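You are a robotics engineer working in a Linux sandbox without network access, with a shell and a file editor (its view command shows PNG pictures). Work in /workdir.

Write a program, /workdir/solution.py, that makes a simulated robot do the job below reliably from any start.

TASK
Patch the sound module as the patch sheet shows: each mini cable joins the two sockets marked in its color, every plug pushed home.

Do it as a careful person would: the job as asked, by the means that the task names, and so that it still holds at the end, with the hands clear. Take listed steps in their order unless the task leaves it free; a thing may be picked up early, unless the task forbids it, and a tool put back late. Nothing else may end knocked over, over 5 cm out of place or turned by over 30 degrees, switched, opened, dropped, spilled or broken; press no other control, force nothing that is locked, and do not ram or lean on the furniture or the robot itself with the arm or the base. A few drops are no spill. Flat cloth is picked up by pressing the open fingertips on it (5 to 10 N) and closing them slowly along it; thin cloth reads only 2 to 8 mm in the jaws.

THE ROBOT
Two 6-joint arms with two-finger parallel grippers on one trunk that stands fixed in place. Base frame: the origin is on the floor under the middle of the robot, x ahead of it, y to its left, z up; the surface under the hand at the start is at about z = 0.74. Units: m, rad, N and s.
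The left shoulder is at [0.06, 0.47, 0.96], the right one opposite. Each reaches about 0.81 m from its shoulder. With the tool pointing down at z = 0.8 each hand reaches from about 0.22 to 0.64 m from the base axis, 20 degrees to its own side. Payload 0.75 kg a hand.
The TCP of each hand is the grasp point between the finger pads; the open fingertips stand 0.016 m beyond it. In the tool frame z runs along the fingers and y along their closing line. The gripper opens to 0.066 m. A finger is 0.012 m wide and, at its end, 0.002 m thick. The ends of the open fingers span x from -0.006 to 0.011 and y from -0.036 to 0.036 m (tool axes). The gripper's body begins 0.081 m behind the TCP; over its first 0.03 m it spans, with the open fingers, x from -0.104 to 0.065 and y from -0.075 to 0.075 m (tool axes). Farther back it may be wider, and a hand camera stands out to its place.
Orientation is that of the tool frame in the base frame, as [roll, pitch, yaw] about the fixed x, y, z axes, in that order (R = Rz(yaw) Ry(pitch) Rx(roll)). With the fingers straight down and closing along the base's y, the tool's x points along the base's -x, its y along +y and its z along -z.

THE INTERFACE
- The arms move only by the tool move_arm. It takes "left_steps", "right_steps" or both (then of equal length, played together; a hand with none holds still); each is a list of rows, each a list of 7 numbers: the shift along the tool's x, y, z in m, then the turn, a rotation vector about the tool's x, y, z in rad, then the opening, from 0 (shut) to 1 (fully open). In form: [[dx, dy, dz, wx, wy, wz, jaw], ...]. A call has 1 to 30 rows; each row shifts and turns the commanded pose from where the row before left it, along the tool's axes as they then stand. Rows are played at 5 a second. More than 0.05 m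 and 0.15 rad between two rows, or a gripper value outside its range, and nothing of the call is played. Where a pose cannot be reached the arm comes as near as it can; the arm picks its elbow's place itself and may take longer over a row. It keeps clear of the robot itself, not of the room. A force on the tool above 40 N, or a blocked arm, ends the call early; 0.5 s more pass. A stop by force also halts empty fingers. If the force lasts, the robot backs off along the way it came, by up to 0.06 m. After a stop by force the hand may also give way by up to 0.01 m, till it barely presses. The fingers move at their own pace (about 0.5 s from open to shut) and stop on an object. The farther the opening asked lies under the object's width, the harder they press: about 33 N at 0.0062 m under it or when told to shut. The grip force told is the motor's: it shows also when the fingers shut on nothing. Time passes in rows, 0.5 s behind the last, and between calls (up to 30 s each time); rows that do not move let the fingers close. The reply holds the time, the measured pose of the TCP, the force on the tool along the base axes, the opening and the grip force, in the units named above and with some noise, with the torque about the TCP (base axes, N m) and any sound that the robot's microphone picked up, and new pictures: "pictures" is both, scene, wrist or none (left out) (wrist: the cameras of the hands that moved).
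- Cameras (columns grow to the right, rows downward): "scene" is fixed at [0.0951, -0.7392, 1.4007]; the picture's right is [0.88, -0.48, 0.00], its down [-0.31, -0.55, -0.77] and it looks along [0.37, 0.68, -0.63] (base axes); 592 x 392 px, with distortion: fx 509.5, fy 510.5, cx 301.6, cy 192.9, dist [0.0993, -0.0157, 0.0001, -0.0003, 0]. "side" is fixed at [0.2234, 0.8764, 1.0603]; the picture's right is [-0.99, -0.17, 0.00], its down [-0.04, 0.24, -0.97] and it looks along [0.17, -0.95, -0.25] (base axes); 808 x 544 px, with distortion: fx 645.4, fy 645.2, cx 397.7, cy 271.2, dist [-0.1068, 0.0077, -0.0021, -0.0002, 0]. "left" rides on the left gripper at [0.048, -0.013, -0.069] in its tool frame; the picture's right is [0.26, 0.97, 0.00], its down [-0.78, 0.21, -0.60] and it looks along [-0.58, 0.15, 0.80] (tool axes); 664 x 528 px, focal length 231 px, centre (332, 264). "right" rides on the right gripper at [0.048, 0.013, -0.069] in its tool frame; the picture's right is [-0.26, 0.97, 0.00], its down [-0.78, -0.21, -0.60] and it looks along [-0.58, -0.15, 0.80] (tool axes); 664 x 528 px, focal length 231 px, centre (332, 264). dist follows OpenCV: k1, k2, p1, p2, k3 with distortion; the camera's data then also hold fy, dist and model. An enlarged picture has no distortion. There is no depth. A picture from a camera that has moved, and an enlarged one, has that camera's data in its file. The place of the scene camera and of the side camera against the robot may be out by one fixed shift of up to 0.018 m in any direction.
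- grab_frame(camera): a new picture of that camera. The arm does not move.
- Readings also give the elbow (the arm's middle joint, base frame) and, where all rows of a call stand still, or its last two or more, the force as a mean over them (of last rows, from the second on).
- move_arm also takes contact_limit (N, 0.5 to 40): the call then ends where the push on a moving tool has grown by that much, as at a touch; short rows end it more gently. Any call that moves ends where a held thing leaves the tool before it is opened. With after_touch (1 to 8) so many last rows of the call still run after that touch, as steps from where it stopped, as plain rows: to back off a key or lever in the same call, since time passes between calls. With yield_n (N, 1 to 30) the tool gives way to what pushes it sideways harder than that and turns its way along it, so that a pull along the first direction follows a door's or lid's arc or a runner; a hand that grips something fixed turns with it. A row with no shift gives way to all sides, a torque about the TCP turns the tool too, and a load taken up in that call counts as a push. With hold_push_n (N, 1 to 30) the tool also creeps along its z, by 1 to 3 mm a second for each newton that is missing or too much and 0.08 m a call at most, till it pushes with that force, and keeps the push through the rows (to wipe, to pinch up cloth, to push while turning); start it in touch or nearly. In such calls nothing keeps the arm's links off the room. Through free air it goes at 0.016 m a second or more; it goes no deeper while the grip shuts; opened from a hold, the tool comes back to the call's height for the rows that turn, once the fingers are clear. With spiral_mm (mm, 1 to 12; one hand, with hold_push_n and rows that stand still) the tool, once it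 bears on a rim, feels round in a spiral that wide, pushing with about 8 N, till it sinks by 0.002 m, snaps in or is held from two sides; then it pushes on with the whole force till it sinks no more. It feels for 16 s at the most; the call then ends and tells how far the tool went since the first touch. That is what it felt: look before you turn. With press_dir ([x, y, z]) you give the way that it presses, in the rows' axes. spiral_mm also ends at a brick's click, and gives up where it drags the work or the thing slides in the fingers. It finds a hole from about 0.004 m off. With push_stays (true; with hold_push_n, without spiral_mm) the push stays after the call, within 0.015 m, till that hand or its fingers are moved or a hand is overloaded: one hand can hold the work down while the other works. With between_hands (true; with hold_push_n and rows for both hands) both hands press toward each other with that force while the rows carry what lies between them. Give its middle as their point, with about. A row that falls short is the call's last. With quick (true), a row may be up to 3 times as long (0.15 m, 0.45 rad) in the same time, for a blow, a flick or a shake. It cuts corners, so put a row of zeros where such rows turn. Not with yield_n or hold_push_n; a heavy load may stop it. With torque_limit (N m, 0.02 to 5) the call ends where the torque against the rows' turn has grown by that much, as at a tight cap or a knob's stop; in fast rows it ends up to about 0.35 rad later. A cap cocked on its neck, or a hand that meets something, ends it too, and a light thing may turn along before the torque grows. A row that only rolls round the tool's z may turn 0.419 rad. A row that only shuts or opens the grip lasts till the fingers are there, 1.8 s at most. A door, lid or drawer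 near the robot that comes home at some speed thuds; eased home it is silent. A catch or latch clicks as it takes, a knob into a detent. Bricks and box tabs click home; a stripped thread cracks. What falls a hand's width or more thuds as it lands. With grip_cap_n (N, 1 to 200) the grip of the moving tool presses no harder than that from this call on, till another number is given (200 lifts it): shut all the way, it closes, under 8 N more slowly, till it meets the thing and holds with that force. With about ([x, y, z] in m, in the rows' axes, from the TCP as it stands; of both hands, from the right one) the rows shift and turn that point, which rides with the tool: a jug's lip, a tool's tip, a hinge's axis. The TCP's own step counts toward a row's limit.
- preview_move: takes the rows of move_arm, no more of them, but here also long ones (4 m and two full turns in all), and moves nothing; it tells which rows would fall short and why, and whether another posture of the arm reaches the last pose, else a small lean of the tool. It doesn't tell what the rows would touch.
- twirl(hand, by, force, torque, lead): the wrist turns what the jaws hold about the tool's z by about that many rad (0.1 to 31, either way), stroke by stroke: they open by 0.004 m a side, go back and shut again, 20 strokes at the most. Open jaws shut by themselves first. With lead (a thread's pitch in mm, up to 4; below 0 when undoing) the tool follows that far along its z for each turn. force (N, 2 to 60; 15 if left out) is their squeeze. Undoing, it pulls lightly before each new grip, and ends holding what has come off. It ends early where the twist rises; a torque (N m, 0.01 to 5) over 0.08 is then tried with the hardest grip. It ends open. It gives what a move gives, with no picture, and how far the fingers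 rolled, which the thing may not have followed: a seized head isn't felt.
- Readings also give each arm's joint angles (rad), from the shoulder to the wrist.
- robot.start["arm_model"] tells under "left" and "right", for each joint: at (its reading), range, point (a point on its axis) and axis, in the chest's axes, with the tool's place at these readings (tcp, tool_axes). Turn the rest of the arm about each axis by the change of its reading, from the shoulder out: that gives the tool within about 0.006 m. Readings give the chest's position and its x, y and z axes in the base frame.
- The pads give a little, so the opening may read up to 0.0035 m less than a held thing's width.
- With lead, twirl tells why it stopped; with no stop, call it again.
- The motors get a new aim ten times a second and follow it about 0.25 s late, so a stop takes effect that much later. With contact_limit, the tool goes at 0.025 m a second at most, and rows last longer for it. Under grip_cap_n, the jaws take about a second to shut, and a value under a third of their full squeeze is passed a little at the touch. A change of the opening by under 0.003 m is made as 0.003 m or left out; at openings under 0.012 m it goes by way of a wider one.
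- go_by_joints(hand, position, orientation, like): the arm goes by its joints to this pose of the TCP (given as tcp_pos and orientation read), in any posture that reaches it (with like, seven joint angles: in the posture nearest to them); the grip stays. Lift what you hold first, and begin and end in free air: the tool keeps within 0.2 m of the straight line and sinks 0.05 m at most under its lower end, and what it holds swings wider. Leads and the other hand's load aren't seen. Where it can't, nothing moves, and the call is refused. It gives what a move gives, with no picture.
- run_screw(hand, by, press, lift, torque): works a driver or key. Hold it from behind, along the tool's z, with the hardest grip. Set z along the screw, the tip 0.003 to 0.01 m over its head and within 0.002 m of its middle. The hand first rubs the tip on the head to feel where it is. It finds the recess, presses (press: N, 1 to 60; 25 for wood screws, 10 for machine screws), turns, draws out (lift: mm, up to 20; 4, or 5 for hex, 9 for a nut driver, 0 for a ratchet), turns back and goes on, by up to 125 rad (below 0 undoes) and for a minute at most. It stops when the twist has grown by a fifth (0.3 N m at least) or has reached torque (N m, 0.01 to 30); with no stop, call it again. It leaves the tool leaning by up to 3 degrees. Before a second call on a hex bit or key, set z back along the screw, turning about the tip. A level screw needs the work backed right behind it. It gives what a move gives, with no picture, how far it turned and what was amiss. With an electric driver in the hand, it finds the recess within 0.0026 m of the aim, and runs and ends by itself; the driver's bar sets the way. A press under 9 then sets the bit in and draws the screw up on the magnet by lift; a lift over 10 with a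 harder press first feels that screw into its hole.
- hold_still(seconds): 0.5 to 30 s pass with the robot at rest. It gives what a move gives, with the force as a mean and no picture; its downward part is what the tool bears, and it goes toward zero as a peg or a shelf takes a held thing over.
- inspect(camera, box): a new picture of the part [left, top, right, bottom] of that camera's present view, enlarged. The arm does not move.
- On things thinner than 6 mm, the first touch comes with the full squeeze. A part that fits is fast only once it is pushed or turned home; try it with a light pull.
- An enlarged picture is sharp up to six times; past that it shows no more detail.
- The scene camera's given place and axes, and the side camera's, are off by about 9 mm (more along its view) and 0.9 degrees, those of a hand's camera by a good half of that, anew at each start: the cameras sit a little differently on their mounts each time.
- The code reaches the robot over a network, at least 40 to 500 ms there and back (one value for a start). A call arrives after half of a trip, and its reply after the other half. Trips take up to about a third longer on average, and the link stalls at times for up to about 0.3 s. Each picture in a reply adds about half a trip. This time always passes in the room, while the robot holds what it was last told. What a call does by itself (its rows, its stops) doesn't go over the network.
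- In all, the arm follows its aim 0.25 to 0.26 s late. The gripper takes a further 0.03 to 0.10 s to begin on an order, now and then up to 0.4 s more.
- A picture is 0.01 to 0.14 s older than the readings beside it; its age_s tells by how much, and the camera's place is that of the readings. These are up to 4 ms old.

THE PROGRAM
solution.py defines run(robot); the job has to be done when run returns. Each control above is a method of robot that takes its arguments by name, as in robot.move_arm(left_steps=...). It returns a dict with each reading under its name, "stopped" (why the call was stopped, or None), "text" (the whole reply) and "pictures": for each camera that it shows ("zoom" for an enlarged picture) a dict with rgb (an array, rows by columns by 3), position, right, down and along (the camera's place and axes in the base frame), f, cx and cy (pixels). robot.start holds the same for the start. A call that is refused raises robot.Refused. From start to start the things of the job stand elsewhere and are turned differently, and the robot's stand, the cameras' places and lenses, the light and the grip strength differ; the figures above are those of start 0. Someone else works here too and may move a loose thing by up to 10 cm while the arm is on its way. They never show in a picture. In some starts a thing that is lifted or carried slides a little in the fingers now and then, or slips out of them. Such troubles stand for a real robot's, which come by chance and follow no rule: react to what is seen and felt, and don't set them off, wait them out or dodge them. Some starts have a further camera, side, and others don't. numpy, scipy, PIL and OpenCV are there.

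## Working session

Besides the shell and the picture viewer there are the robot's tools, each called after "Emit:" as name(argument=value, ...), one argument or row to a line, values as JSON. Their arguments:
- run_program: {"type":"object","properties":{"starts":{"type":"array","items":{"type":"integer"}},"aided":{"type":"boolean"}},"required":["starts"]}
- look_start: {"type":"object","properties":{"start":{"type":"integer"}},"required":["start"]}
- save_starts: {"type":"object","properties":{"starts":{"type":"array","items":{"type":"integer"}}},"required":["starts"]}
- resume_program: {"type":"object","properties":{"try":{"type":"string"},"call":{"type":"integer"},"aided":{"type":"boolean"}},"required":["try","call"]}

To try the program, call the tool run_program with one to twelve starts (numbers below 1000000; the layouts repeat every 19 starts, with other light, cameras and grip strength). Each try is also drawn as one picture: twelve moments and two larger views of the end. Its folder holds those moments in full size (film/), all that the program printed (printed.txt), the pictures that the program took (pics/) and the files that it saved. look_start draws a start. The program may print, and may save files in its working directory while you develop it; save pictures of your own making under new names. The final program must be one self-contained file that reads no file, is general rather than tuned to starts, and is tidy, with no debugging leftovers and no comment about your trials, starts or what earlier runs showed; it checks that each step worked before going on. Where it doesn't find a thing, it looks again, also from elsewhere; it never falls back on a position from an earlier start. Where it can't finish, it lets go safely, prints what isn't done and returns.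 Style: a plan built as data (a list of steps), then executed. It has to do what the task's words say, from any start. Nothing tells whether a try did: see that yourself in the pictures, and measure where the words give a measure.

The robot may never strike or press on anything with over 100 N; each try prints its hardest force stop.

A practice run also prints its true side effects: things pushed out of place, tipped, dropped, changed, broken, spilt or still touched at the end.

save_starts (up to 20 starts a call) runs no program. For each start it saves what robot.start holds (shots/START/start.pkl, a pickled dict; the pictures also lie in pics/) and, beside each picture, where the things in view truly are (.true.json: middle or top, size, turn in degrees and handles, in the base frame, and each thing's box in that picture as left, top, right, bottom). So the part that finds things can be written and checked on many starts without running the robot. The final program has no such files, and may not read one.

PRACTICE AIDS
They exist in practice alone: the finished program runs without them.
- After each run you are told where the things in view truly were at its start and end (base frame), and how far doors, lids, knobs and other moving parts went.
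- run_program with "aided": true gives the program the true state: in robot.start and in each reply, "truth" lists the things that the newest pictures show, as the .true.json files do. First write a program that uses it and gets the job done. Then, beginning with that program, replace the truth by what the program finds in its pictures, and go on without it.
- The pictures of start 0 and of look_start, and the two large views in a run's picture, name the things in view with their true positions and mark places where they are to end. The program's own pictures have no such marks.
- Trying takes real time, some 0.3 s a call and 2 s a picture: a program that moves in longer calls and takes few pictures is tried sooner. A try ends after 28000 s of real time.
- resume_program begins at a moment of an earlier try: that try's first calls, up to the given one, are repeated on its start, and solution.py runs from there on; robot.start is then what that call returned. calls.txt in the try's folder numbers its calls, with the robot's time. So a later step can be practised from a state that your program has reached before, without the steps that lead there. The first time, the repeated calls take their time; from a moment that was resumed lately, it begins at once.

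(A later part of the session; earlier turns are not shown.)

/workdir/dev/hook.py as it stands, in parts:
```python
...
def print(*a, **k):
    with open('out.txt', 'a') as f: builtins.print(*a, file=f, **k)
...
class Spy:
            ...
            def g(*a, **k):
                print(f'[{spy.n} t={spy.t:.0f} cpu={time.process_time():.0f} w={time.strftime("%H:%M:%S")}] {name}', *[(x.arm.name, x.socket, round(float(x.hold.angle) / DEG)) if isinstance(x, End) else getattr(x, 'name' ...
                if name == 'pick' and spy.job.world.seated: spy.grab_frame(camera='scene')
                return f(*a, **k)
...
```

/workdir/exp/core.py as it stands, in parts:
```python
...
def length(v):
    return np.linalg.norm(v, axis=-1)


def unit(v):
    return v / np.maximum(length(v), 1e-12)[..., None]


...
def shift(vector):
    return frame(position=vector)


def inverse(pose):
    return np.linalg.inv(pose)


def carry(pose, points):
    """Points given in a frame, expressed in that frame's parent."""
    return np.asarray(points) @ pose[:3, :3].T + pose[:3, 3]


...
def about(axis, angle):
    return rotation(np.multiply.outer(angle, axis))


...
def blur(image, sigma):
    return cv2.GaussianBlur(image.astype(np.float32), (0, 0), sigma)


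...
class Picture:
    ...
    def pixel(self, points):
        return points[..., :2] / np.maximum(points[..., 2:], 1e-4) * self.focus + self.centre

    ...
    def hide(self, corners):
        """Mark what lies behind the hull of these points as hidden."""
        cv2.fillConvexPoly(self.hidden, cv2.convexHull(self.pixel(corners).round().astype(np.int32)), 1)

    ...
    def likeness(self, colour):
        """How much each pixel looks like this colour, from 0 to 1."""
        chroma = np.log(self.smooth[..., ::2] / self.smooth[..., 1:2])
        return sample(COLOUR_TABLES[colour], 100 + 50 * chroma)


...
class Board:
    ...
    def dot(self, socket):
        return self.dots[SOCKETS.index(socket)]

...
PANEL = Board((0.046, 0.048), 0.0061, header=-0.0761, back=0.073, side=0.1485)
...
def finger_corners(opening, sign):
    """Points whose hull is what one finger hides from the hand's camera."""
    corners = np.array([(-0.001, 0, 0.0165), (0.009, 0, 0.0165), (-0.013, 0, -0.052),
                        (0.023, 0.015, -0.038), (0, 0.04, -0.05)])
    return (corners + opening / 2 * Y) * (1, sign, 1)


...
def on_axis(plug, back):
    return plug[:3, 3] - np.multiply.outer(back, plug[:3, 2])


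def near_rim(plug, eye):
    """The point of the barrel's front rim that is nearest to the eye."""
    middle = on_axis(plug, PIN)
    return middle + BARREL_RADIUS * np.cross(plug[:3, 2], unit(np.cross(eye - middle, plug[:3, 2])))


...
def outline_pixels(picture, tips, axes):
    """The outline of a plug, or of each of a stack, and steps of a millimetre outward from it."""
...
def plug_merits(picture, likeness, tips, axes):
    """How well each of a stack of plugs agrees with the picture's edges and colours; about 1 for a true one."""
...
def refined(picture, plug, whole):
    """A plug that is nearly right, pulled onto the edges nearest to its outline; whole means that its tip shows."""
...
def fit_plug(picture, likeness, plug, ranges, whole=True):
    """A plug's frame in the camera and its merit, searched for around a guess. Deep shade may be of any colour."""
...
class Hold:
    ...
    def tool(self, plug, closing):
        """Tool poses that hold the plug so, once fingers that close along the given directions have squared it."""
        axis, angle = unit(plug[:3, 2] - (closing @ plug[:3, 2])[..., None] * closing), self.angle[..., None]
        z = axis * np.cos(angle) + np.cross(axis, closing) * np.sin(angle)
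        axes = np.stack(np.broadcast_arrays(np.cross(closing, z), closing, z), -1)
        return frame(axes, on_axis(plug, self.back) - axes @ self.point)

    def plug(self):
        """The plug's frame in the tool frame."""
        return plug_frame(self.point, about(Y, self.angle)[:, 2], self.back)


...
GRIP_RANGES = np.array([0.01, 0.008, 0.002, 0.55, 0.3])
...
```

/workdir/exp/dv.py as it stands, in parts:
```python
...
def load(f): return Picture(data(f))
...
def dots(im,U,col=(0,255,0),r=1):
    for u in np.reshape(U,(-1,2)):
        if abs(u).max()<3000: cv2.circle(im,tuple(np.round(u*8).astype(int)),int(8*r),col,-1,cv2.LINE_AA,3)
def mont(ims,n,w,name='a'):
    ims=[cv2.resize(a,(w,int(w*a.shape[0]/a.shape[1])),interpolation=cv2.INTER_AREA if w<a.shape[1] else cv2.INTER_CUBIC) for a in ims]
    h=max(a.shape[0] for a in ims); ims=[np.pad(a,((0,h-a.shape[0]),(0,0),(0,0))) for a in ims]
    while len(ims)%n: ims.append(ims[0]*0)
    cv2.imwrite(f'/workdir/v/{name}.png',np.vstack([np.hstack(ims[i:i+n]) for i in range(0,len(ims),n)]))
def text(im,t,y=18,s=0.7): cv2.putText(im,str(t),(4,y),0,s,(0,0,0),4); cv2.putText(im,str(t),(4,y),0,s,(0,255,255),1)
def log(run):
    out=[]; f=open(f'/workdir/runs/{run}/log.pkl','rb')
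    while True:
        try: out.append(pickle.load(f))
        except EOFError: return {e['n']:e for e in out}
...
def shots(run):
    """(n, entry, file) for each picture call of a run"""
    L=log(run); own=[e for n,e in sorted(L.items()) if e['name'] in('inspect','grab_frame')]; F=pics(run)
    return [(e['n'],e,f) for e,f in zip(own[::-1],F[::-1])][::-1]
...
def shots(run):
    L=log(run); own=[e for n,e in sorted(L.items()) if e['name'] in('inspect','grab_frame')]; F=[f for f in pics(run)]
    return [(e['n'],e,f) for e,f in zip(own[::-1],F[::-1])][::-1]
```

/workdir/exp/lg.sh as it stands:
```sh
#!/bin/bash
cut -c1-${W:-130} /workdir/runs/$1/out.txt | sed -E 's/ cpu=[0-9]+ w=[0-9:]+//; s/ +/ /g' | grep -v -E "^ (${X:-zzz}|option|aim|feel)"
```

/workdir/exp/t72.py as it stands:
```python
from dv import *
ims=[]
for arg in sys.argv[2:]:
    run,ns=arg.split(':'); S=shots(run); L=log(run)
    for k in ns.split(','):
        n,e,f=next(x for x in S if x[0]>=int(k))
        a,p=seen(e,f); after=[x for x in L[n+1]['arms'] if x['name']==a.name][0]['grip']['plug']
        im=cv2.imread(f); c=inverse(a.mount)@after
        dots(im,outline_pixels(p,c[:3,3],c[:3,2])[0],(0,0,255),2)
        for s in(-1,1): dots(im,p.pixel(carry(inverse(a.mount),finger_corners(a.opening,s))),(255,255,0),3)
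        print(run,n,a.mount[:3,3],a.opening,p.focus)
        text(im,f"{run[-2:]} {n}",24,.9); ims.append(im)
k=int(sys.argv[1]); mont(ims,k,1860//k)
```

```bash
cd /workdir; for s in $(seq 36 47); do echo "== $s"; grep -E "^(yellow|green|red|purple|blue|orange|survey|parking|Not done)" runs/031_start$s/out.txt | cut -c1-110 | uniq -c; done 2>&1 | head -120
```

```text
== 36
      1 green: the green plug did not find its socket
      1 purple: the right hand pushes the purple plug away
      1 orange: the orange plug is not where it was expected
== 37
      1 green: the right hand pushes the green plug away
      1 green: the right hand cannot go straight there
      1 green: the right hand pushes the green plug away
      1 blue: the blue plug has shifted in the right hand
== 38
      1 blue: the blue plug did not find its socket
== 39
      1 blue: the panel was lost from sight
      1 red: the red plug did not find its socket
      4 orange: the panel was lost from sight
== 40
== 41
      1 purple: a move ended early (stopped in row 1 (left hand): the held thing left the tool; the commanded pose is 
      2 purple: the purple plug is not where it was expected
      1 purple: the cable's free plug was not seen
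      1 purple: the purple plug has been moved
      1 purple: the left hand does not get over the purple plug
      3 purple: the purple plug has been moved
      1 purple: the left hand cannot go straight there
      1 purple: the purple plug has been moved
      1 purple: the left hand does not get over the purple plug
      2 blue: the blue plug did not find its socket
      1 Not done: the purple cable is not patched.
      1 Not done: the blue cable is not patched.
      1 Not done: the orange cable is not patched.
== 42
      2 orange: the panel was lost from sight
== 43
      1 orange: the orange plug did not go home
      1 orange: the orange plug has left its socket
      1 orange: a move ended early (stopped in row 4 (left hand): the force on the tool passed its limit at 40 N (the 
== 44
== 45
      1 green: the left hand cannot go straight there
      1 green: the green plug did not find its socket
      7 blue: the right hand cannot go straight there
== 46
      1 purple: the purple plug has shifted in the left hand
== 47
      4 orange: the panel was lost from sight
```

```bash
cd /workdir; cat > exp/t80.py <<'E'
import re,sys
run=sys.argv[1]; import glob
for d in sorted(glob.glob(f'/workdir/runs/{run}_start*')):
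    out=[];cur=None;col=''
    for l in open(d+'/out.txt'):
        m=re.match(r'\[(\d+) t=(\d+).*?\] (\w+)(.*)',l)
        if m:
            if cur: out.append(f"{cur[0]}@{cur[1]}:{cur[2]}"); cur=None
            if m[3]=='enter': cur=[re.sub(r'\D','',m[4].split(')')[0]).join([m[4][3],'']),m[1],0]
        elif cur and l.startswith('    try'): cur[2]+=1
    if cur: out.append(f"{cur[0]}@{cur[1]}:{cur[2]}")
    print(d[-2:],' '.join(o if not o.endswith(':1') else o.split('@')[0] for o in out))
E
python3 exp/t80.py 031
```

```text
36 l11 r12@75:7 r12@164:2 l10 r13@249:2 r24 l03 l01 r14 r25 l04 r15 l02@696:0
37 l11 r12 l10@214:2 r13 r24@288:2 l03 r14 l01 r25@486:2 l04@541:6 r25
38 l11@44:2 r12 l10 r13 r24 l03 l01 r14 r25 l04@431:7 l04 r15
39 l11 r12 l10 r13 r14 l01 r25 r25 l04 r24@429:7 r24 l03 r15 r15 r15 r15
40 l11 r12 l10 r13 r24 l03 l01@277:2 r14 r25 l04@394:2 r15 l02
41 l11 r12 l10 r13 r24 l03 l04@545:7 l04@625:7
42 l11 r12 l10 r13 l03 r24 l01 r14@359:2 r25 l04 r15 r15 r15 l02
43 r12 l11 l10 r13 r24 l03 l01 r14 r25 l04@460:3 r15 l02 l02@661:3
44 l11 r12 l10 r13 r24 l03 l01 r14 r25 l04 r15 l02
45 r12@78:7 r12 l11 l10 r13 r24 l03 r14 l01 r25 l04@688:4
46 l11 r12 l10 r13 l01@226:0 l01 r14 r25 l04 r24 l03 r15 l02
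47 l11 r12 r25 l04 l10@234:2 r13 r24 l03 l01 r14 l02@499:0 l02@509:0 l02@519:0 l02@529:0 r15@584:3 l02@638:2
```

```bash
cd /workdir; W=120 exp/lg.sh 031_start45 | awk '/^\[78 /,/^\[14[0-9] /' | head -90
```

```text
[78 t=119] enter ('right', (1, 2), 52)
 grip 1.28 back 26.6 depth 6.3 [55.4 3.3]
 pin [ 0.9 -0.4 25.6] [-0.8 -0.7] 156 0.82 [-5.4 -8.4 1.8] 2
 grip 1.18 back 27.3 depth 7.9 [52.7 1.7]
 pin [ 1.6 -0.8 5.8] [0.1 0.1] 162 0.81 [0.9 0.3 0.4] 3
 try -0.3 [0. 0. 0.]
 grip 1.15 back 26.9 depth 4.9 [51.7 1.7]
 pin [3.4 3.4 6.2] [2.2 2.2] 156 0.79 [-0.1 0.8 1.3] 1
 grip 1.16 back 26.4 depth 5.2 [54.1 2.5]
 pin [ 2.3 3.8 11.2] [0.5 0.9] 161 0.8 [ 2.3 4. -1.4] 1
 grip 1.15 back 26.5 depth 5.8 [54.5 2.5]
 pin [-1.3 2.7 8.3] [-0.4 0.1] 163 0.82 [ 2.8 3.7 -0.2] 2
 grip 1.23 back 26.5 depth 5.6 [54.4 2.7]
 pin [-0.5 0.3 5.8] [-0.6 -0.3] 164 0.83 [ 3.5 5.3 -0.9] 3
 grip 1.2 back 27.4 depth 4.6 [49.3 1.1]
 pin [3. 3.2 5.4] [3.4 3.9] 156 0.79 [ 3.3 6. -0.3] 1
 grip 1.24 back 26.5 depth 5.8 [54.6 2.5]
 pin [ 0.9 2.8 20.2] [0.2 0.9] 159 0.82 [-0.9 -2. -0.1] 1
 standing 1.17 [-2.9 -2.2 3. ] [-4.7 -5.2] rim -3.0 held [-0.4 0.6 2.7] [-1.3 -2. 1.7]
 try -0.3 [-1. -0.9 0.6]
 grip 1.19 back 26.8 depth 6.5 [54.3 2.3]
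 pin [ 0.9 2.7 15.3] [0.6 0.6] 160 0.79 [-0.9 -2.9 0. ] 2
 grip 1.13 back 26.5 depth 5.5 [54.1 2.6]
 pin [ 0.1 1. 13.6] [-0.2 -0. ] 168 0.83 [-2.6 -5.5 0.1] 3
 standing 1.17 [ 0.1 -0.2 4.8] [-0.3 -1.1] rim -5.0 held [0.7 0.7 4.6] [-4.5 -8.1 1.1]
 try -1.5 [-1. -0.9 0.6]
 grip 1.19 back 26.2 depth 4.9 [56. 2.8]
 pin [ 4. 3.4 17.3] [0.7 0.4] 161 0.84 [-1.9 -4.9 0.5] 4
 grip 1.12 back 26.6 depth 5.9 [54.6 2.3]
 pin [-3. 1.4 11.6] [-0.9 -1.2] 166 0.81 [ 0.2 0.4 -0.3] 5
 grip 1.12 back 26.8 depth 6.4 [54.3 2.2]
 pin [-1.9 0.5 11.6] [-0.9 -1.3] 164 0.8 [-0.3 -0.7 -0.5] 6
 grip 1.14 back 26.8 depth 6.4 [53.7 1.7]
 pin [-0.4 -0.5 11.9] [-0.8 -1.2] 166 0.81 [-0.6 -2.8 0.5] 7
 standing 1.22 [-2.3 -2.4 3. ] [-4.4 -4.7] rim -3.0 held [-0.6 -0.8 2.7] [-0.3 0.3 2.1]
 try 0.9 [-1. -0.9 0.6]
 grip 1.12 back 28.0 depth 7.1 [49.5 0.5]
 pin [1.5 1.5 9. ] [3.4 2.3] 167 0.83 [ 3.6 4.7 -0.9] 1
 grip 1.21 back 27.2 depth 5.9 [51.3 1.3]
 pin [0.4 0.4 7.4] [1.5 0.8] 163 0.81 [ 1.7 1.6 -0.7] 1
 standing 1.23 [-2.3 -1.4 2.8] [-2.9 -3.8] rim -2.7 held [-0.1 0.7 1.9] [-2.3 -4.8 2.1]
 try -0.3 [-0.9 -0.9 0.6]
 grip 1.22 back 26.9 depth 6.9 [54.1 2.2]
 pin [-1.1 2.5 15.5] [ 0.2 -0.6] 160 0.78 [-0.7 -1.5 0.1] 1
 grip 1.19 back 26.4 depth 5.2 [54.5 2.5]
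 pin [ 0.5 2.2 15.5] [ 0. -0.6] 163 0.81 [-0.5 -1.4 0.5] 2
 standing 1.13 [1.4 0.9 4.6] [ 1.2 -1. ] rim -5.0 held [1.8 1.6 4.1] [-2.7 -6. 1.9]
 try -2.7 [-0.9 -0.9 0.6]
 grip 1.3 back 26.2 depth 5.0 [58.6 3.9]
 pin [ 4.8 6.2 21.9] [-0.6 -1. ] 148 0.83 [-2.1 -2.1 0. ] 3
 grip 1.22 back 26.6 depth 5.9 [54.7 2. ]
 pin [-4.8 0.1 10.1] [-2.6 -3.5] 162 0.79 [-0.4 -0.6 0. ] 4
 grip 1.16 back 27.2 depth 4.4 [49.9 0.7]
 pin [0.7 2.1 9.1] [1.8 0.7] 166 0.82 [ 1.1 2.1 -0.5] 1
 grip 1.18 back 26.6 depth 6.1 [55.7 2.4]
 pin [-0.4 1.5 21.8] [-1.6 -2.4] 163 0.83 [ 2. 3.5 -0.3] 1
 standing 1.14 [-1.8 -1.3 3.6] [-2.2 -3.6] rim -3.5 held [-1.3 -0.8 3.3] [-1.3 -2.5 1.8]
 try 2.1 [-0.9 -0.9 0.6]
 grip 1.12 back 27.1 depth 7.0 [53.5 1.6]
 pin [ 0.8 0.4 11.8] [-0.8 -2. ] 164 0.8 [ 2.5 3.8 -0.7] 2
 grip 1.14 back 26.9 depth 6.7 [54.5 2.1]
 pin [ 0.3 2.8 13.6] [-0.6 -1.3] 167 0.83 [-2.4 -3.1 0.2] 3
 grip 1.18 back 26.9 depth 6.8 [53.9 1.8]
 pin [ 3. 3.4 16. ] [ 0.3 -0.7] 159 0.79 [-1.9 -4.4 0.6] 4
 standing 1.04 [2.8 3.3 5.4] [3.2 2.2] rim -6.0 held [3.7 4.1 4.7] [-5.2 -9.6 1.6]
green: the green plug did not find its socket
[142 t=179] recover green
```

```bash
cd /workdir; W=120 exp/lg.sh 031_start37 | awk '/^\[541 /,0' | head -90
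```

```text
[541 t=832] enter ('left', (0, 4), 48)
 grip 1.2 back 33.0 depth 10.3 [58.2 -0.5]
 pin [-7.2 1.8 28.6] [-12.2 5.5] 156 0.66 [-4.5 9.5 0.8] 1
 grip 1.18 back 32.9 depth 10.1 [57.3 -2.7]
 pin [ 5.3 -0.7 12.5] [ 1.1 -2.1] 169 0.74 [ 0.1 -1.9 1.3] 1
 grip 1.19 back 32.9 depth 10.2 [57.8 -2.9]
 pin [-2.7 0.2 6.5] [-0.3 0.3] 174 0.71 [-2.8 7.4 3.1] 2
 try -0.3 [0. 0. 0.]
 grip 1.17 back 33.4 depth 10.9 [52.3 0.7]
 pin [ 1.2 -2.1 10.9] [ 1.6 -0.4] 162 0.65 [-1.3 3.8 2. ] 3
 standing 1.07 [-0.7 -1.8 0.1] [-0.5 1.9] rim -0.2 held [ 0.6 -2.9 0. ] [-1.2 -0.3 4.9]
 try -0.3 [-0. 0. 0.]
 grip 1.09 back 33.2 depth 10.0 [51.2 -2.2]
 pin [ 5.5 -6.7 7.3] [ 8. -3.2] 158 0.66 [ 0.9 -1.7 -0.9] 1
 grip 1.06 back 33.3 depth 9.9 [50.6 -1.5]
 pin [ 5.4 -11.2 27.8] [ 8.5 -4.6] 159 0.77 [-1.3 3.1 1.3] 2
 grip 1.13 back 32.6 depth 9.4 [58.9 -3.5]
 pin [-4.4 -2.3 17.5] [-1.8 -0.4] 162 0.64 [-1.1 3.5 0.5] 1
 grip 1.04 back 33.0 depth 9.0 [51.2 -1.2]
 pin [ 6. -6.2 26.7] [ 4.4 -3. ] 168 0.76 [-0.7 2.8 0.5] 2
 grip 1.11 back 32.8 depth 8.7 [51.1 -2. ]
 pin [ 4.3 -5.1 18.8] [ 6.1 -3.9] 170 0.76 [ 0.6 -4.1 -0.3] 3
 grip 1.2 back 33.5 depth 11.0 [51.1 -1.5]
 pin [-0.3 -0.4 12.1] [ 3.4 -2.3] 175 0.7 [-2. 6.4 0.3] 4
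 standing 1.15 [-3.1 2.1 1.2] [-3. 0.4] rim -0.6 held [0.7 0.8 1.1] [-2.9 5.7 2.5]
 try -1.5 [-1.2 0.3 0.6]
 grip 1.11 back 32.6 depth 9.3 [59.9 -4.4]
 pin [ 3.7 -2.9 18.6] [ 2.4 -2.5] 166 0.75 [-1.3 3.8 0.5] 5
 grip 1.16 back 33.9 depth 12.2 [50.2 -1.2]
 pin [-0.5 -0.7 12.6] [ 4. -2.8] 169 0.68 [ 0.3 -0.1 0.3] 1
 grip 1.18 back 32.9 depth 10.0 [57.2 -3.3]
 pin [-1.6 -0.6 12.5] [ 0.6 -1.8] 167 0.66 [-0.4 0.6 0.1] 2
 grip 1.18 back 33.7 depth 11.8 [50.5 -1.4]
 pin [ 0.3 -2.2 14.1] [ 4. -2.9] 169 0.68 [-0.9 1.2 0.6] 3
 grip 1.18 back 33.2 depth 10.9 [52. -2.3]
 pin [-0.5 -2.1 13.1] [ 3.1 -2.7] 166 0.67 [-0.3 -1.4 -0.1] 4
 grip 1.2 back 33.5 depth 11.2 [50. -1.8]
 pin [-2.1 -3. 11.7] [ 2.7 -3. ] 169 0.67 [ 1. -3.8 -1. ] 5
 standing 1.07 [-6. -0.2 0. ] [-4.8 1. ] rim 1.3 held [-3.9 -1.1 0.6] [-3.1 5.1 4.2]
 try 0.9 [-0.8 0.2 0.4]
 grip 1.17 back 33.3 depth 10.7 [51.3 -2.3]
 pin [-1.9 -2.2 9.7] [ 2.1 -2.3] 172 0.7 [-0.5 -2.2 -0.6] 6
 grip 1.16 back 32.7 depth 9.7 [58. -3.]
 pin [ 1.3 -1.5 11.1] [ 3.4 -2.7] 169 0.68 [ 1.6 -5.5 -0.6] 7
 grip 1.13 back 33.5 depth 11.3 [50.8 -1. ]
 pin [ 0.1 -3.3 11.7] [ 3.7 -2.9] 164 0.67 [-2. 4.1 0.7] 8
 grip 1.14 back 32.8 depth 9.8 [55.1 -0.5]
 pin [-0.4 -2.6 13.8] [ 1.3 -0.3] 157 0.63 [-1.8 6.1 0.8] 1
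 grip 1.12 back 32.8 depth 9.5 [56. -2.8]
 pin [ 0.1 -5.9 17.5] [ 0.6 -1.9] 158 0.69 [ 0.5 -1.5 0.2] 1
 grip 1.12 back 32.8 depth 9.9 [55.8 -3.3]
 pin [ 0.4 -5. 17.3] [ 0.6 -2.1] 154 0.68 [-0.4 -0.3 -0.5] 2
 standing 1.19 [-1.4 -0.4 0. ] [-0. -0.2] rim 0.4 held [-0.4 -0.9 -0.1] [-3.5 5. 3.2]
 try -0.3 [ 0.2 -0. -0.1]
 grip 1.17 back 33.6 depth 11.8 [51.4 -1.6]
 pin [ 0.6 -2.4 5.7] [ 1.3 -1.2] 165 0.67 [0.5 1.8 0. ] 3
 grip 1.14 back 32.6 depth 9.4 [65.1 -6.8]
 pin [-4.2 0.7 5.7] [-8.1 1.9] 169 0.69 [-0.4 0.8 0.5] 1
 grip 1.1 back 32.4 depth 8.9 [61.3 -5. ]
 pin [ 3. -4.5 14.5] [-4.4 -0. ] 166 0.74 [-1.7 4.6 1. ] 2
 grip 1.13 back 32.7 depth 9.4 [60.3 -1. ]
 pin [ 2.9 -2.3 12.1] [-1.5 1.2] 162 0.69 [ 0.8 0.1 -1. ] 1
 grip 1.18 back 33.2 depth 10.1 [51.5 -1.5]
 pin [ 4.5 -4. 8.4] [ 5.8 -2.9] 166 0.68 [ 2.3 -4.7 -1.2] 1
 grip 1.13 back 32.9 depth 9.2 [52. -1.6]
 pin [ 5.2 -6. 21. ] [ 5.3 -3.5] 167 0.76 [-2.7 5.7 1.2] 2
 standing 1.11 [-0.1 -2.2 1.1] [-0.7 -0.2] rim -1.3 held [ 4.6 -3.8 0.5] [-1.8 5. 2.9]
 grip 1.16 back 33.3 depth 10.7 [51.9 -1.6]
 pin [-0.4 0.1 36.1] [ 0.3 -0.5] 173 0.77 [ 0.4 -0.9 -4.7] 3
 grip 1.16 back 33.7 depth 11.6 [50.7 -1.5]
 pin [-0.3 -0.1 11.4] [-0. -0.1] 168 0.67 [-3.8 8.2 1.5] 4
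 try -2.7 [-0.7 0.2 0.3]
 grip 1.17 back 32.8 depth 9.7 [60.4 -3.6]
 pin [-1.7 0.2 7.6] [-1.2 0.7] 164 0.67 [-3.5 6.9 1.5] 5
 grip 1.19 back 32.8 depth 9.3 [62.2 -4.7]
 pin [-2.6 -0.3 5.8] [-2.9 1.3] 160 0.66 [-4.3 7.2 1.3] 6
 standing 1.18 [-1.2 0.6 -2.9] [-1.5 1.9] rim 3.1 held [-0.8 0.2 -2.9] [-1.1 -1.7 3. ]
 drive 5 False [-0.4 0.6 -5.1] [ 0.8 -4.8 4.8]
 standing 1.11 [-1.2 0.5 -7.4] [-1. 1.8] rim 7.7 held [-0.6 0.1 -7.5] [ 0.8 -4.8 4.8]
[620 t=924] push_home ('left', (0, 4), 48)
 HEARD 621 heard: snap
 drive 30 True [-0.3 0.6 -6.5] [-4.3 7.7 5.7]
 standing 0.99 [ -3.6 1.6 -13.8] [-6.2 3.7] rim 14.2 held [ -0.5 0.4 -14.8] [-4.3 7.7 5.7]
[625 t=932] hover ('right', (2, 5), 48)
 hover 2.31 [ 0.38 0.6 1.87 1.64 0.56 -2.22]
 panel [ 5.8 10.1 -1.9] 228 0.71
[628 t=939] enter ('right', (2, 5), 48)
 grip 1.24 back 29.2 depth 3.3 [51.1 1.8]
 pin [ 0.8 1.4 31.2] [-0. 0.2] 130 0.51 [-4.6 -2.1 0.4] 3
 grip 1.24 back 28.9 depth 2.9 [51.4 1.8]
```

```bash
cd /workdir/exp; python3 t72.py 4 031_start45:80,82,85,88,91,94 031_start37:546,549,553,556,559,562
```

```text
031_start45 80 [ 0.0482  0.0126 -0.0736] 0.0096 356.3
031_start45 82 [ 0.0482  0.0126 -0.0736] 0.0096 353.1
031_start45 86 [ 0.0482  0.0126 -0.0736] 0.0096 351.2
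031_start45 88 [ 0.0482  0.0126 -0.0736] 0.0096 355.3
031_start45 92 [ 0.0482  0.0126 -0.0736] 0.0096 354.3
031_start45 94 [ 0.0482  0.0126 -0.0736] 0.0096 355.3
031_start37 547 [ 0.0427 -0.014  -0.0641] 0.0092 298.7
031_start37 549 [ 0.0427 -0.014  -0.0641] 0.0092 291.6
031_start37 553 [ 0.0427 -0.014  -0.0641] 0.0092 288.1
031_start37 557 [ 0.0427 -0.014  -0.0641] 0.0092 305.3
031_start37 559 [ 0.0427 -0.014  -0.0641] 0.0092 282.8
031_start37 563 [ 0.0427 -0.014  -0.0641] 0.0092 309.3
```

View /workdir/v/a.png

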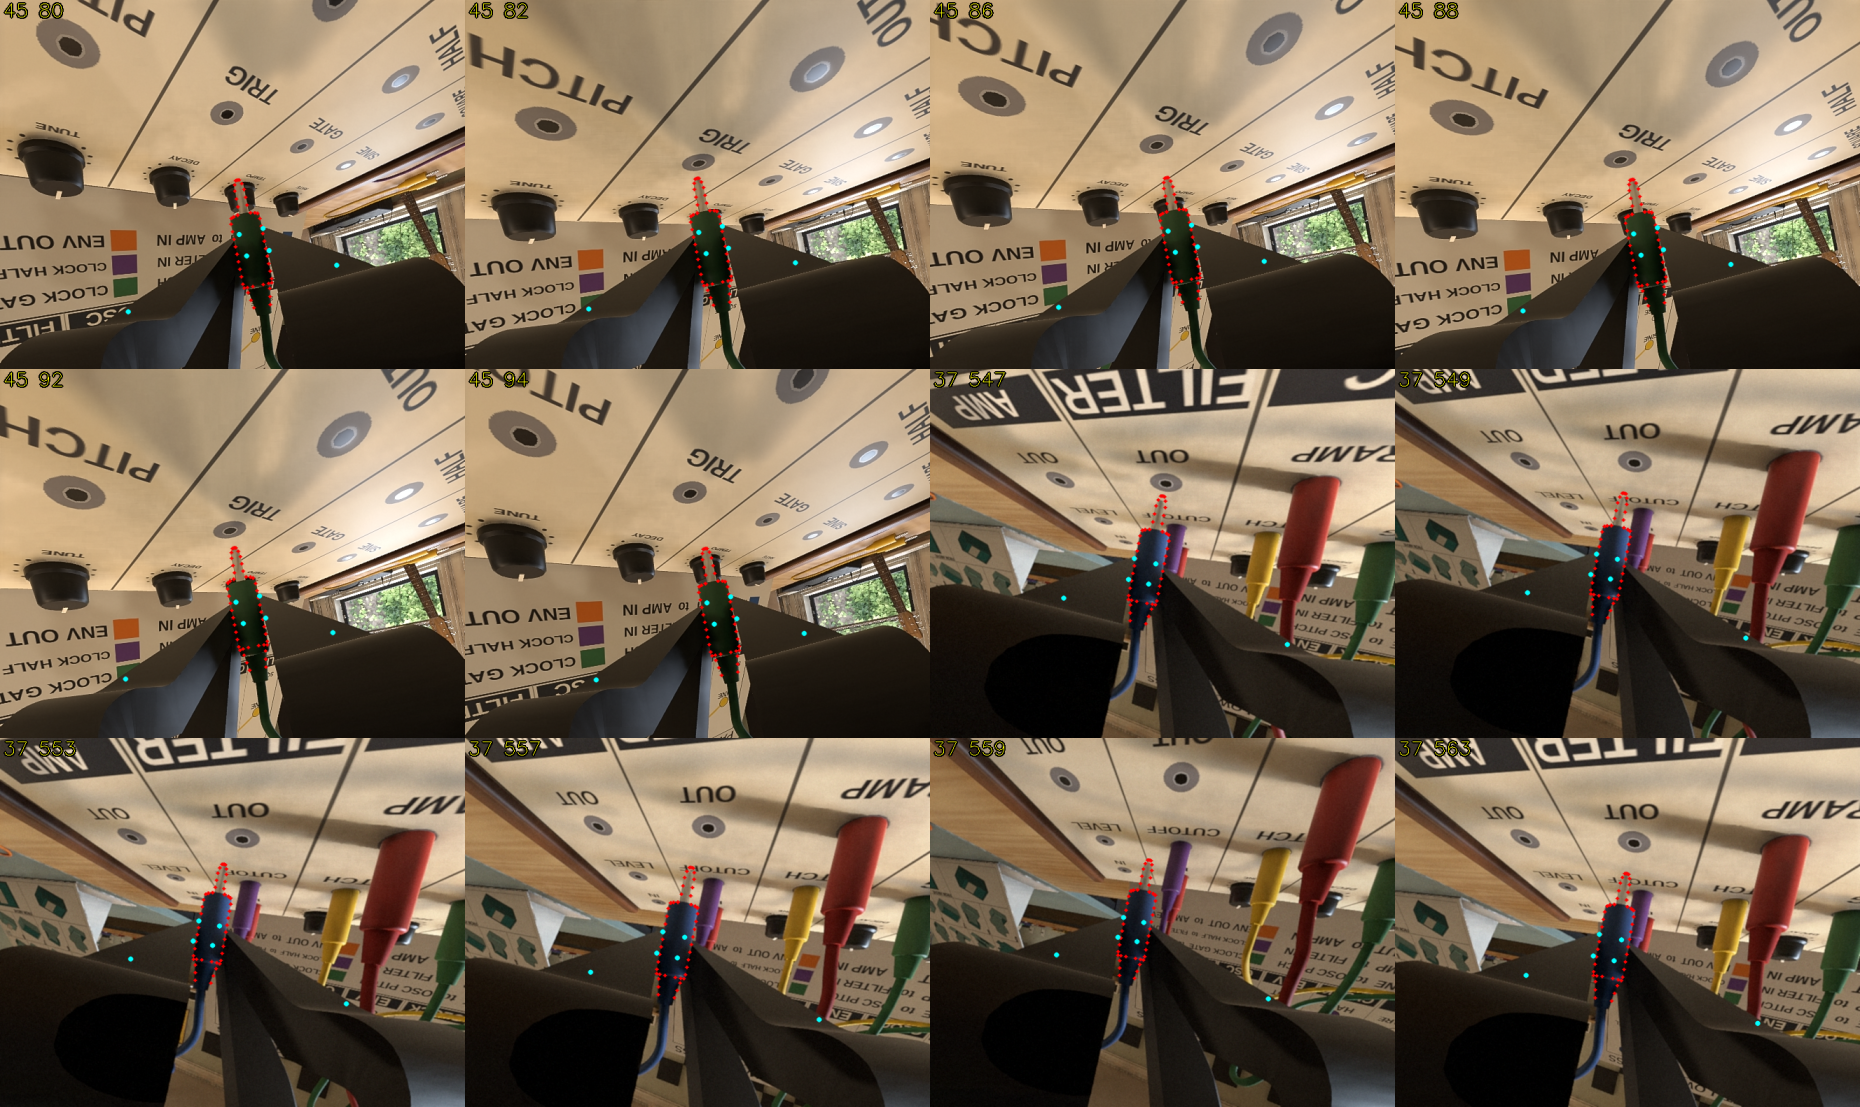

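```bash
cd /workdir; cut -c1-130 runs/031_start45/out.txt | sed -E 's/ +/ /g' | awk '/^\[7[0-9] /,/^\[14[0-9] /' | grep -v "^ grip" | head -48; cat > exp/t81.py <<'E'
from dv import *
L=log(sys.argv[1]); side=int(sys.argv[2]); prev=None
for n in range(int(sys.argv[3]),int(sys.argv[4])):
    e=L[n]
    if e['name']!='move_arm': continue
    a=L[n+1]['arms'][side]; b=e['arms'][side]
    print(n,len(list(e['kw'].values())[0]),'q',a['joints'].round(3),'dq',((a['joints']-b['joints'])*1e3).round(0),'lead',(a['lead']*1e3).round(0),'z',round(a['pose'][2,3],4),a['looseness'][1].round(2))
E
cd exp; python3 t81.py 031_start45 1 78 112
```

```text
[73 t=110 cpu=21 w=23:30:21] spread
[76 t=115 cpu=21 w=23:31:08] hover ('right', (1, 2), 52)
 hover 3.76 [ 0.92 1.17 0.72 -0.12 0.32 0.11]
 panel [-20.6 20.9 0.6] 208 0.82
[78 t=119 cpu=22 w=23:31:35] enter ('right', (1, 2), 52)
 pin [ 0.9 -0.4 25.6] [-0.8 -0.7] 156 0.82 [-5.4 -8.4 1.8] 2
 pin [ 1.6 -0.8 5.8] [0.1 0.1] 162 0.81 [0.9 0.3 0.4] 3
 try -0.3 [0. 0. 0.]
 aim [-1.1 1.7] 5.8 [ 0. 9.1 -0. 26.3 -8.8 -32.2] 0.97
 pin [3.4 3.4 6.2] [2.2 2.2] 156 0.79 [-0.1 0.8 1.3] 1
 aim [-2.9 -2.4] 0.2 [ 0. 0.3 0. 53.1 31.3 -53.8] 0.97
 pin [ 2.3 3.8 11.2] [0.5 0.9] 161 0.8 [ 2.3 4. -1.4] 1
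 aim [-1.3 -2. ] 7.3 [ 0. 9.7 -0. 21.9 21.3 -20. ] 0.87
 pin [-1.3 2.7 8.3] [-0.4 0.1] 163 0.82 [ 2.8 3.7 -0.2] 2
 aim [ 2. -1.3] 8.3 [ 0. 11.2 0. -42.5 2.1 49.2] 0.87
 pin [-0.5 0.3 5.8] [-0.6 -0.3] 164 0.83 [ 3.5 5.3 -0.9] 3
 aim [1. 0.6] 5.8 [ 0. 10. 0. -16.8 -8.6 17.2] 0.87
 pin [3. 3.2 5.4] [3.4 3.9] 156 0.79 [ 3.3 6. -0.3] 1
 aim [-2.6 -2.4] -0.1 [ 0. -0.2 -0. 48.3 29.1 -48.3] 0.87
 pin [ 0.9 2.8 20.2] [0.2 0.9] 159 0.82 [-0.9 -2. -0.1] 1
 aim [1. 0.5] 20.2 [ 0. 29.1 0. -19.6 -8.2 20.3] 0.87
 standing 1.17 [-2.9 -2.2 3. ] [-4.7 -5.2] rim -3.0 held [-0.4 0.6 2.7] [-1.3 -2. 1.7]
 try -0.3 [-1. -0.9 0.6]
 aim [-0.6 -1.3] -0.1 [ 0. -0.2 0. 9.2 13. -7.3] 0.87
 pin [ 0.9 2.7 15.3] [0.6 0.6] 160 0.79 [-0.9 -2.9 0. ] 2
 aim [-0.5 -1.2] 12.7 [ 0. 16.9 0. 7.9 11.4 -6.3] 0.87
 pin [ 0.1 1. 13.6] [-0.2 -0. ] 168 0.83 [-2.6 -5.5 0.1] 3
 aim [0.2 0.2] 13.0 [ 0. 17.9 0. -2.5 -2.3 2.3] 0.87
 standing 1.17 [ 0.1 -0.2 4.8] [-0.3 -1.1] rim -5.0 held [0.7 0.7 4.6] [-4.5 -8.1 1.1]
 try -1.5 [-1. -0.9 0.6]
 aim [-2.3 -1.8] -0.5 [ 0. -0.6 -0. 42.7 23.9 -43.2] 0.87
 pin [ 4. 3.4 17.3] [0.7 0.4] 161 0.84 [-1.9 -4.9 0.5] 4
 aim [-4.3 -2.4] 9.5 [ 0. 12.5 -0. 83.8 36. -86.3] 0.87
 pin [-3. 1.4 11.6] [-0.9 -1.2] 166 0.81 [ 0.2 0.4 -0.3] 5
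 aim [ 2.2 -1.3] 11.0 [ 0. 15.1 -0. -41.4 1.1 48.2] 0.87
 pin [-1.9 0.5 11.6] [-0.9 -1.3] 164 0.8 [-0.3 -0.7 -0.5] 6
 aim [ 1.1 -0.4] 11.0 [ 0. 15.4 0. -19.7 -1.4 22.5] 0.87
 pin [-0.4 -0.5 11.9] [-0.8 -1.2] 166 0.81 [-0.6 -2.8 0.5] 7
 aim [-0.4 0.7] 11.3 [ 0. 15.6 -0. 8.5 -3.4 -10.7] 0.87
 standing 1.22 [-2.3 -2.4 3. ] [-4.4 -4.7] rim -3.0 held [-0.6 -0.8 2.7] [-0.3 0.3 2.1]
 try 0.9 [-1. -0.9 0.6]
 aim [0.5 1. ] 2.2 [ 0. 5.1 0. -6.7 -9.4 5.6] 0.87
 pin [1.5 1.5 9. ] [3.4 2.3] 167 0.83 [ 3.6 4.7 -0.9] 1
 aim [-0.8 -0.2] 7.4 [ 0. 9.9 0. 13.7 5. -15. ] 0.87
 pin [0.4 0.4 7.4] [1.5 0.8] 163 0.81 [ 1.7 1.6 -0.7] 1
 aim [0. 0.6] 6.9 [ 0. 10.1 0. 0.6 -4.4 -1.9] 0.87
 standing 1.23 [-2.3 -1.4 2.8] [-2.9 -3.8] rim -2.7 held [-0.1 0.7 1.9] [-2.3 -4.8 2.1]
 try -0.3 [-0.9 -0.9 0.6]
79 3 q [ 0.963  1.083  0.776 -0.199  0.33   0.217] dq [ -38.  193. -235.  119.  -10. -130.] lead [-1. 20. -6.  1.  3. -2.] z 0.8476 0.97
81 2 q [ 0.965  1.111  0.798 -0.271  0.268  0.292] dq [  2.  28.  22. -71. -62.  76.] lead [ 2. 19.  8. -3. -4.  1.] z 0.828 0.97
83 2 q [ 0.965  1.112  0.796 -0.257  0.256  0.275] dq [  0.   1.  -1.  14. -11. -17.] lead [-0. 18.  1.  5. -3. -5.] z 0.8294 0.97
85 3 q [ 0.967  1.108  0.794 -0.263  0.257  0.284] dq [ 1. -4. -2. -6.  0.  9.] lead [-1.  6.  2. -1. -3.  1.] z 0.8337 0.87
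87 2 q [ 0.968  1.107  0.797 -0.225  0.27   0.247] dq [  1.  -1.   3.  38.  13. -38.] lead [-1.  7. -3.  1.  6. -1.] z 0.8307 0.87
89 2 q [ 0.968  1.107  0.8   -0.259  0.275  0.284] dq [  0.   0.   3. -34.   5.  37.] lead [-0.  7. -3. -5.  2.  5.] z 0.8285 0.87
91 2 q [ 0.968  1.107  0.804 -0.284  0.261  0.316] dq [ -0.  -0.   4. -25. -13.  32.] lead [ 0.  7. -4. -1. -2.  1.] z 0.8293 0.87
93 3 q [ 0.969  1.085  0.812 -0.276  0.258  0.304] dq [  1. -22.   8.   7.  -3. -11.] lead [-1. 12.  6.  2. -2. -1.] z 0.8423 0.87
95 10 q [ 0.968  1.112  0.807 -0.277  0.254  0.297] dq [-0. 27. -5. -1. -4. -8.] lead [  0.  28.   5. -10.  -7.  17.] z 0.8252 0.87
97 3 q [ 0.969  1.095  0.808 -0.277  0.254  0.295] dq [  0. -17.   0.   0.   0.  -2.] lead [-0. 12. -0.  2. -3. -1.] z 0.8374 0.87
99 2 q [ 0.968  1.095  0.805 -0.259  0.273  0.283] dq [ -0.  -1.  -3.  17.  19. -12.] lead [ 0. 13.  3.  2.  2. -1.] z 0.8358 0.87
101 10 q [ 0.968  1.113  0.796 -0.273  0.267  0.288] dq [ -0.  19.  -9. -13.  -6.   6.] lead [ 0. 27.  9.  4. -6.  3.] z 0.8272 0.87
103 4 q [ 0.969  1.103  0.786 -0.304  0.269  0.322] dq [  1. -11. -10. -31.   2.  34.] lead [-1.  9. -5. -2. -4.  0.] z 0.8397 0.87
105 2 q [ 0.969  1.102  0.783 -0.209  0.307  0.225] dq [ -0.  -0.  -3.  95.  37. -96.] lead [ 0.  9.  3.  1.  3. -1.] z 0.834 0.87
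107 2 q [ 0.969  1.102  0.783 -0.23   0.31   0.25 ] dq [  0.  -0.  -0. -21.   3.  24.] lead [-0.  9.  0. -5.  2.  5.] z 0.834 0.87
109 2 q [ 0.969  1.103  0.782 -0.261  0.311  0.284] dq [  0.   0.  -1. -31.   1.  35.] lead [-0.  9.  1. -1. -6.  1.] z 0.8344 0.87
111 10 q [ 0.97   1.119  0.776 -0.266  0.305  0.288] dq [ 0. 17. -5. -5. -6.  3.] lead [-0. 26.  5. -4. -5.  5.] z 0.8254 0.87
```

```bash
cd /workdir/exp; cat > t82.py <<'E'
# dataset of in-hand sequences: (run, arm, [(n, file, kind)], first guess, truth tip in tool frame or None)
from dv import *
out=[]
for s in range(36,48):
    run=f'031_start{s}'; L=log(run); S={n:f for n,e,f in shots(run)}
    for k in (0,1):
        cur=None
        for n in sorted(L)[:-1]:
            if n+1 not in L: continue
            e=L[n]; a=e['arms'][k]; b=L[n+1]['arms'][k]; g,h=a['grip'],b['grip']
            if not g:
                if cur and cur['pics']: out.append(cur)
                cur=None; continue
            if cur is None: cur=dict(run=run,k=k,pics=[],colour=g['colour'],truth=None,lands=[])
            if e['name']=='move_arm' and a['name']+'_steps' in e['kw'] and len(e['kw'][a['name']+'_steps'])in(10,11) and a['pose'][2,3]<.86 and cur['pics'] and cur['pics'][-1][0]==n-1: cur['lands'].append(n)
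            if e['name']=='inspect' and e['kw']['camera']==a['name'] and h and not g['socket']:
                if len(g['sightings'])!=len(h['sightings']) or g['unseen']!=h['unseen'] or not np.allclose(g['plug'],h['plug']):
                    if cur['truth'] is None: cur['pics'].append((n,S[n],g['plug'],h['plug'],{x:a[x] for x in('name','side','pose','mount','opening')}))
                elif h['socket'] and cur['truth'] is None:
                    P=L[n+1]['panel_seen'][a['name']]@shift(PANEL.dot(h['socket'])); T=inverse(P)@a['pose']; eye=(T@a['mount'])[:3,3]; tip=(T@h['plug'])[:3,3]
                    cur['truth']=(T,h['socket'],tip)
        if cur and cur['pics']: out.append(cur)
pickle.dump(out,open('seq.pkl','wb')); print(len(out),sum(len(c['pics']) for c in out),sum(c['truth'] is not None for c in out))
t=np.array([c['truth'][2] for c in out if c['truth']])*1e3; print(t.mean(0),t.std(0))
E
python3 t82.py
```

```text
159 1281 81
[ 0.7335  0.0727 -6.8903] [0.9062 0.8444 1.3715]
```

```bash
cd /workdir/exp; cat > t83.py <<'E'
from dv import *
from multiprocessing import Pool
def pic(f,a):
    p=load(f); p.hide(carry(inverse(a['mount']),finger_corners(a['opening'],-a['side']))); return p
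def work(c):
    rows=[]
    for n,f,g,h,a in c['pics']:
        p=pic(f,a); tool=inverse(a['mount']); th=np.arctan2(g[0,2],g[2,2])
        along,across=about(Y,th)[:,[2,0]].T
        ranges=GRIP_RANGES[:,None]*[along,across,Y,across,Y]@tool[:3,:3].T
        lk=p.likeness(c['colour']); plug,merit=fit_plug(p,lk,tool@g,ranges)
        shade=0.5*np.clip((45-p.level)/20,0,1); soft=blur(np.maximum(lk,shade),0.0005*p.focus/length(plug[:3,3]))
        k=tool@g; kept=plug_merits(p,soft,k[None,:3,3],k[None,:3,2])[0]
        new=a['mount']@plug; eye=a['mount'][:3,3]
        rows.append((n,merit,kept,length(unit(near_rim(new,eye)-eye)-unit(near_rim(g,eye)-eye)),np.degrees(np.arctan2(new[0,2],new[2,2])),np.degrees(th),p.focus,refined.last is not None,new))
    return rows
if __name__=='__main__':
    C=pickle.load(open('seq.pkl','rb'))
    R=Pool(2).map(work,C); pickle.dump(R,open('seqfit.pkl','wb'))
E
time python3 t83.py; cat > t84.py <<'E'
from dv import *
C=pickle.load(open('seq.pkl','rb')); R=pickle.load(open('seqfit.pkl','rb'))
for c,r in zip(C,R):
    if len(r)>=int(sys.argv[1]):
        print(c['run'][-2:],c['colour'],c['k'],r[0][0],' '.join(('| ' if x[0]-2 in c['lands'] or x[0]-1 in c['lands'] or x[0]-3 in c['lands'] else '')+f"{x[4]:.0f}{'*' if x[6]>450 else ''}/{100*(x[1]-x[2]):.0f}/{x[3]*1e3:.0f}" for x in r[:34]))
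E
python3 t84.py 11
```

```text
36 purple 0 380 58*/42/19 58*/1/1 59*/16/5 59*/1/1 59/7/2 55/6/1 56/7/2 60/7/7 59/5/1 55/6/4 54/6/5 53/1/10
36 green 1 43 44*/56/37 46*/2/2 46/15/2 47/11/2 47/9/1 47/9/1 60/10/7 48/15/7 50/7/1 47/7/0 | 47/2/1 47/4/2 47/4/3 47/1/1 47/1/0 48/2/1 49/2/1 48/1/1 56/12/2 55/15/1 56/13/2 56/3/3 56/4/1 57/5/0 57/3/0 | 56/4/0 57/4/2 58/6/0 57/4/0 58/5/1 | 57/5/0 58/5/0 57*/7/2 59/10/2
36 yellow 1 220 53*/47/20 58*/8/5 65/17/11 61/8/3 58/5/7 54/2/4 63/3/7 70/6/4 58/5/12 55/7/3 | 55/5/1 57/3/8
36 orange 1 631 63*/24/8 59*/16/4 61*/6/3 60/7/2 56/3/4 60/8/4 57/3/4 59/1/1 59/0/0 60/2/1 57/2/3 61/3/1
37 blue 0 481 50*/64/40 50*/10/2 44*/26/16 47*/18/3 58/22/14 57/7/6 58/4/0 52/5/4 | 51/7/5 51/5/2 59/5/4 51/7/4 51/3/2 51/11/2 | 60/6/2 50/11/6 57/4/3 50/8/1 52/1/1 50/5/1 | 51/5/2 58/8/3 51/5/3 55/5/7 56/9/6 56/3/1 | 51/5/2 65/4/5 61/5/1 60/3/7 51/8/9 52/3/1 52/2/0 51/4/1
37 red 1 265 58*/34/15 60*/3/2 66/8/6 63/10/3 61/10/2 60/5/0 61/7/2 61/3/3 67/19/11 67/2/1 65/1/2
37 blue 1 463 55*/32/12 56*/2/2 62/6/2 58/5/1 59/5/1 62/5/4 61/12/5 62/3/1 63/3/0 66/4/3 68/2/7 66/14/7 65*/3/1 65*/4/1
38 blue 0 399 48*/81/49 48*/2/0 50/12/3 62/13/5 59/14/4 64/12/11 59/4/4 60/17/10 58/8/11 52/15/2 67/9/9 66/11/6 58/8/9 | 54/11/5 46/5/8 61/14/7 52/13/7 70/13/17 68/15/9 72/5/4 56/11/2 74/12/8 87/7/33 73/11/21 60/24/15 | 61/11/7 60/6/5 57/8/4 | 68/4/1 62/5/8 64/3/6 63/16/13 59/4/2 59/3/3
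38 orange 1 562 58*/29/18 58*/0/0 59*/6/1 60/2/1 60/1/1 61/1/1 59/1/2 60/1/1 60/1/0 61/1/1 60/1/0
39 red 1 406 52*/28/6 52*/7/5 54/12/4 55/8/5 55/3/5 49/1/99 28/13/23 48*/17/48 37/32/109 57/14/13 60/12/8 57/2/0 60/4/10 60/3/7 86*/3/214 58/18/122 48*/15/117 51/14/134 68*/10/159 53/9/24 55/10/23 57/14/109 70*/14/118 52/48/57 51/1/1 51/2/1 | 47/2/1 56/3/4 | 52/0/1 54/3/1 | 53/3/2 51/4/2 52*/8/2 52/2/2
39 orange 1 580 68*/46/32 64*/11/4 62*/4/2 63*/5/2 63/0/0 61/3/3 62/1/1 62*/1/0 64/2/2 62/0/0 62/1/0 62*/1/1 62/1/1 63/1/1 63/1/1 63/1/1 64/0/1 62*/2/1 62/1/1 63/1/0 63/1/0 63*/2/1
40 blue 0 363 51*/66/63 51*/1/1 52/8/6 66/4/5 51/10/6 51/3/3 56/3/6 50/15/6 50/0/1 61/19/5 68/2/2 63/2/0 61/3/2 63/3/3 59/4/2
41 blue 0 525 49*/52/30 48*/4/0 50/1/2 49/10/2 50/5/1 49/3/0 50/4/1 49/4/0 49/2/0 49/4/1 | 50/2/1 56/3/3 49/3/3 51/3/0 57/3/2 | 50/6/4 49/2/1 50/3/1 49/3/0 56/6/5 52/4/4 50/6/3 50/3/1 50/1/1 50/4/0 | 49/2/2 50/2/0 | 52/2/3 49/0/3 | 49/0/1 51/3/1 49*/5/2 50/5/2 50/4/3
42 green 0 23 66*/34/74 66*/0/0 66*/2/1 63*/50/28 67/3/1 64/3/1 63/3/3 63/2/3 63/1/1 64/1/1 65/1/1
42 purple 1 327 53*/41/16 54*/8/0 55/6/2 66/14/10 61/7/1 62/15/7 61/5/1 64/23/25 67/4/3 64/3/1 64/3/0
42 orange 1 542 59*/24/19 59*/8/2 60/5/1 61/2/1 62/3/3 65/2/2 64/5/3 61*/3/1 61/5/2 60/3/3 60/2/3 61/4/0 67/1/2 60/4/2 62*/6/2 62/3/1 60/3/1 62/4/2 61/3/2
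43 blue 0 413 50*/55/24 51*/12/2 49/12/8 61/15/10 56/5/6 54/7/5 58/6/9 54/12/8 56/3/6 53/12/6 54/4/4 56/3/7 | 52/7/7 57/8/6 61/5/2 52/6/5 52/6/3 55/2/2 | 53/5/4 54/4/2 53/4/4
43 orange 0 648 51*/25/49 34*/40/69 36/10/2 47/12/1 53/13/5 44*/14/7 36/5/2 44/2/1 57/10/16 37/12/16 37/3/2 52/6/5 42/7/4 | 45/10/7 55/14/8 60/8/4 56/7/9 49/9/9 37/15/9 50/11/8 53/11/5 55/9/5 55/3/10 54/8/9
45 blue 0 575 57*/41/9 58*/8/2 55*/3/2 59*/50/44 60*/10/2 60/3/2 60/3/0 61/3/1 61/3/1 61/4/1 67/5/2 62/2/10 61/8/11 | 60/2/1 60/3/2 61/3/1 61/5/2 61/8/4 59/6/10 62/20/9 61/5/1 61/4/1 62/4/1 64/4/2
45 green 1 43 57*/45/25 53*/16/1 53*/6/2 53*/26/5 55/7/1 53/4/2 52/12/8 54/17/7 54/7/0 54/7/1 49/7/13 55/18/14 | 54/4/1 54/6/1 | 56/5/1 55/2/0 54/3/0 54/1/1 | 50/4/11 51/10/4 | 54/20/7 55/2/0 | 59/7/3 55/7/3 50/10/14 56/16/14 | 54/5/2 55/5/0 54/5/0 60*/3/1 55/3/2 54/2/0 54/2/0
46 red 1 384 63*/46/37 60*/7/2 60*/4/1 60*/4/1 63/3/3 70/10/45 72*/7/69 57/17/55 66*/17/55 78/16/44 74*/18/38 52/16/70 46*/16/72
47 orange 1 561 53*/54/45 51*/7/3 53/5/1 52/5/3 52/1/1 53/2/1 52/1/1 52/1/0 53/1/0 52/1/1 | 52/1/1 54/2/2 52/1/2 54/1/1 | 55/4/4 55/2/3 54/2/1
real	1m30.385s
user	2m47.721s
sys	0m3.074s
```

```bash
cd /workdir/exp; cat > t85.py <<'E'
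from dv import *
from t83 import pic
C=pickle.load(open('seq.pkl','rb')); R=pickle.load(open('seqfit.pkl','rb')); ims=[]
for arg in sys.argv[1:]:
    s,n0,idx=arg.split(':')
    c,r=next((c,r) for c,r in zip(C,R) if c['run'][-2:]==s and r[0][0]==int(n0))
    for i in map(int,idx.split(',')):
        n,f,g,h,a=c['pics'][i]; p=pic(f,a); im=cv2.imread(f); k=inverse(a['mount'])@r[i][8]
        mid=p.pixel(on_axis(k,.024)); h=.033*p.focus/length(k[:3,3]); sc=620/(2*h)
        M=np.array([[sc,0,-sc*mid[0]+155],[0,sc,-sc*mid[1]+310]]); im=cv2.warpAffine(im,M,(310,620),flags=cv2.INTER_CUBIC)
        im=(255*(im/255)**.7).astype(np.uint8)
        dots(im,outline_pixels(p,k[:3,3],k[:3,2])[0]*sc+M[:,2],(0,0,255),1.5); text(im,f"{s} {n} {r[i][4]:.0f} {r[i][7]}"); ims.append(im)
mont(ims,6,310)
E
python3 t85.py 37:481:0,1,2,3 45:43:0,1,3 36:220:0,1 36:631:0,1,2
```

```text
(no output)
```

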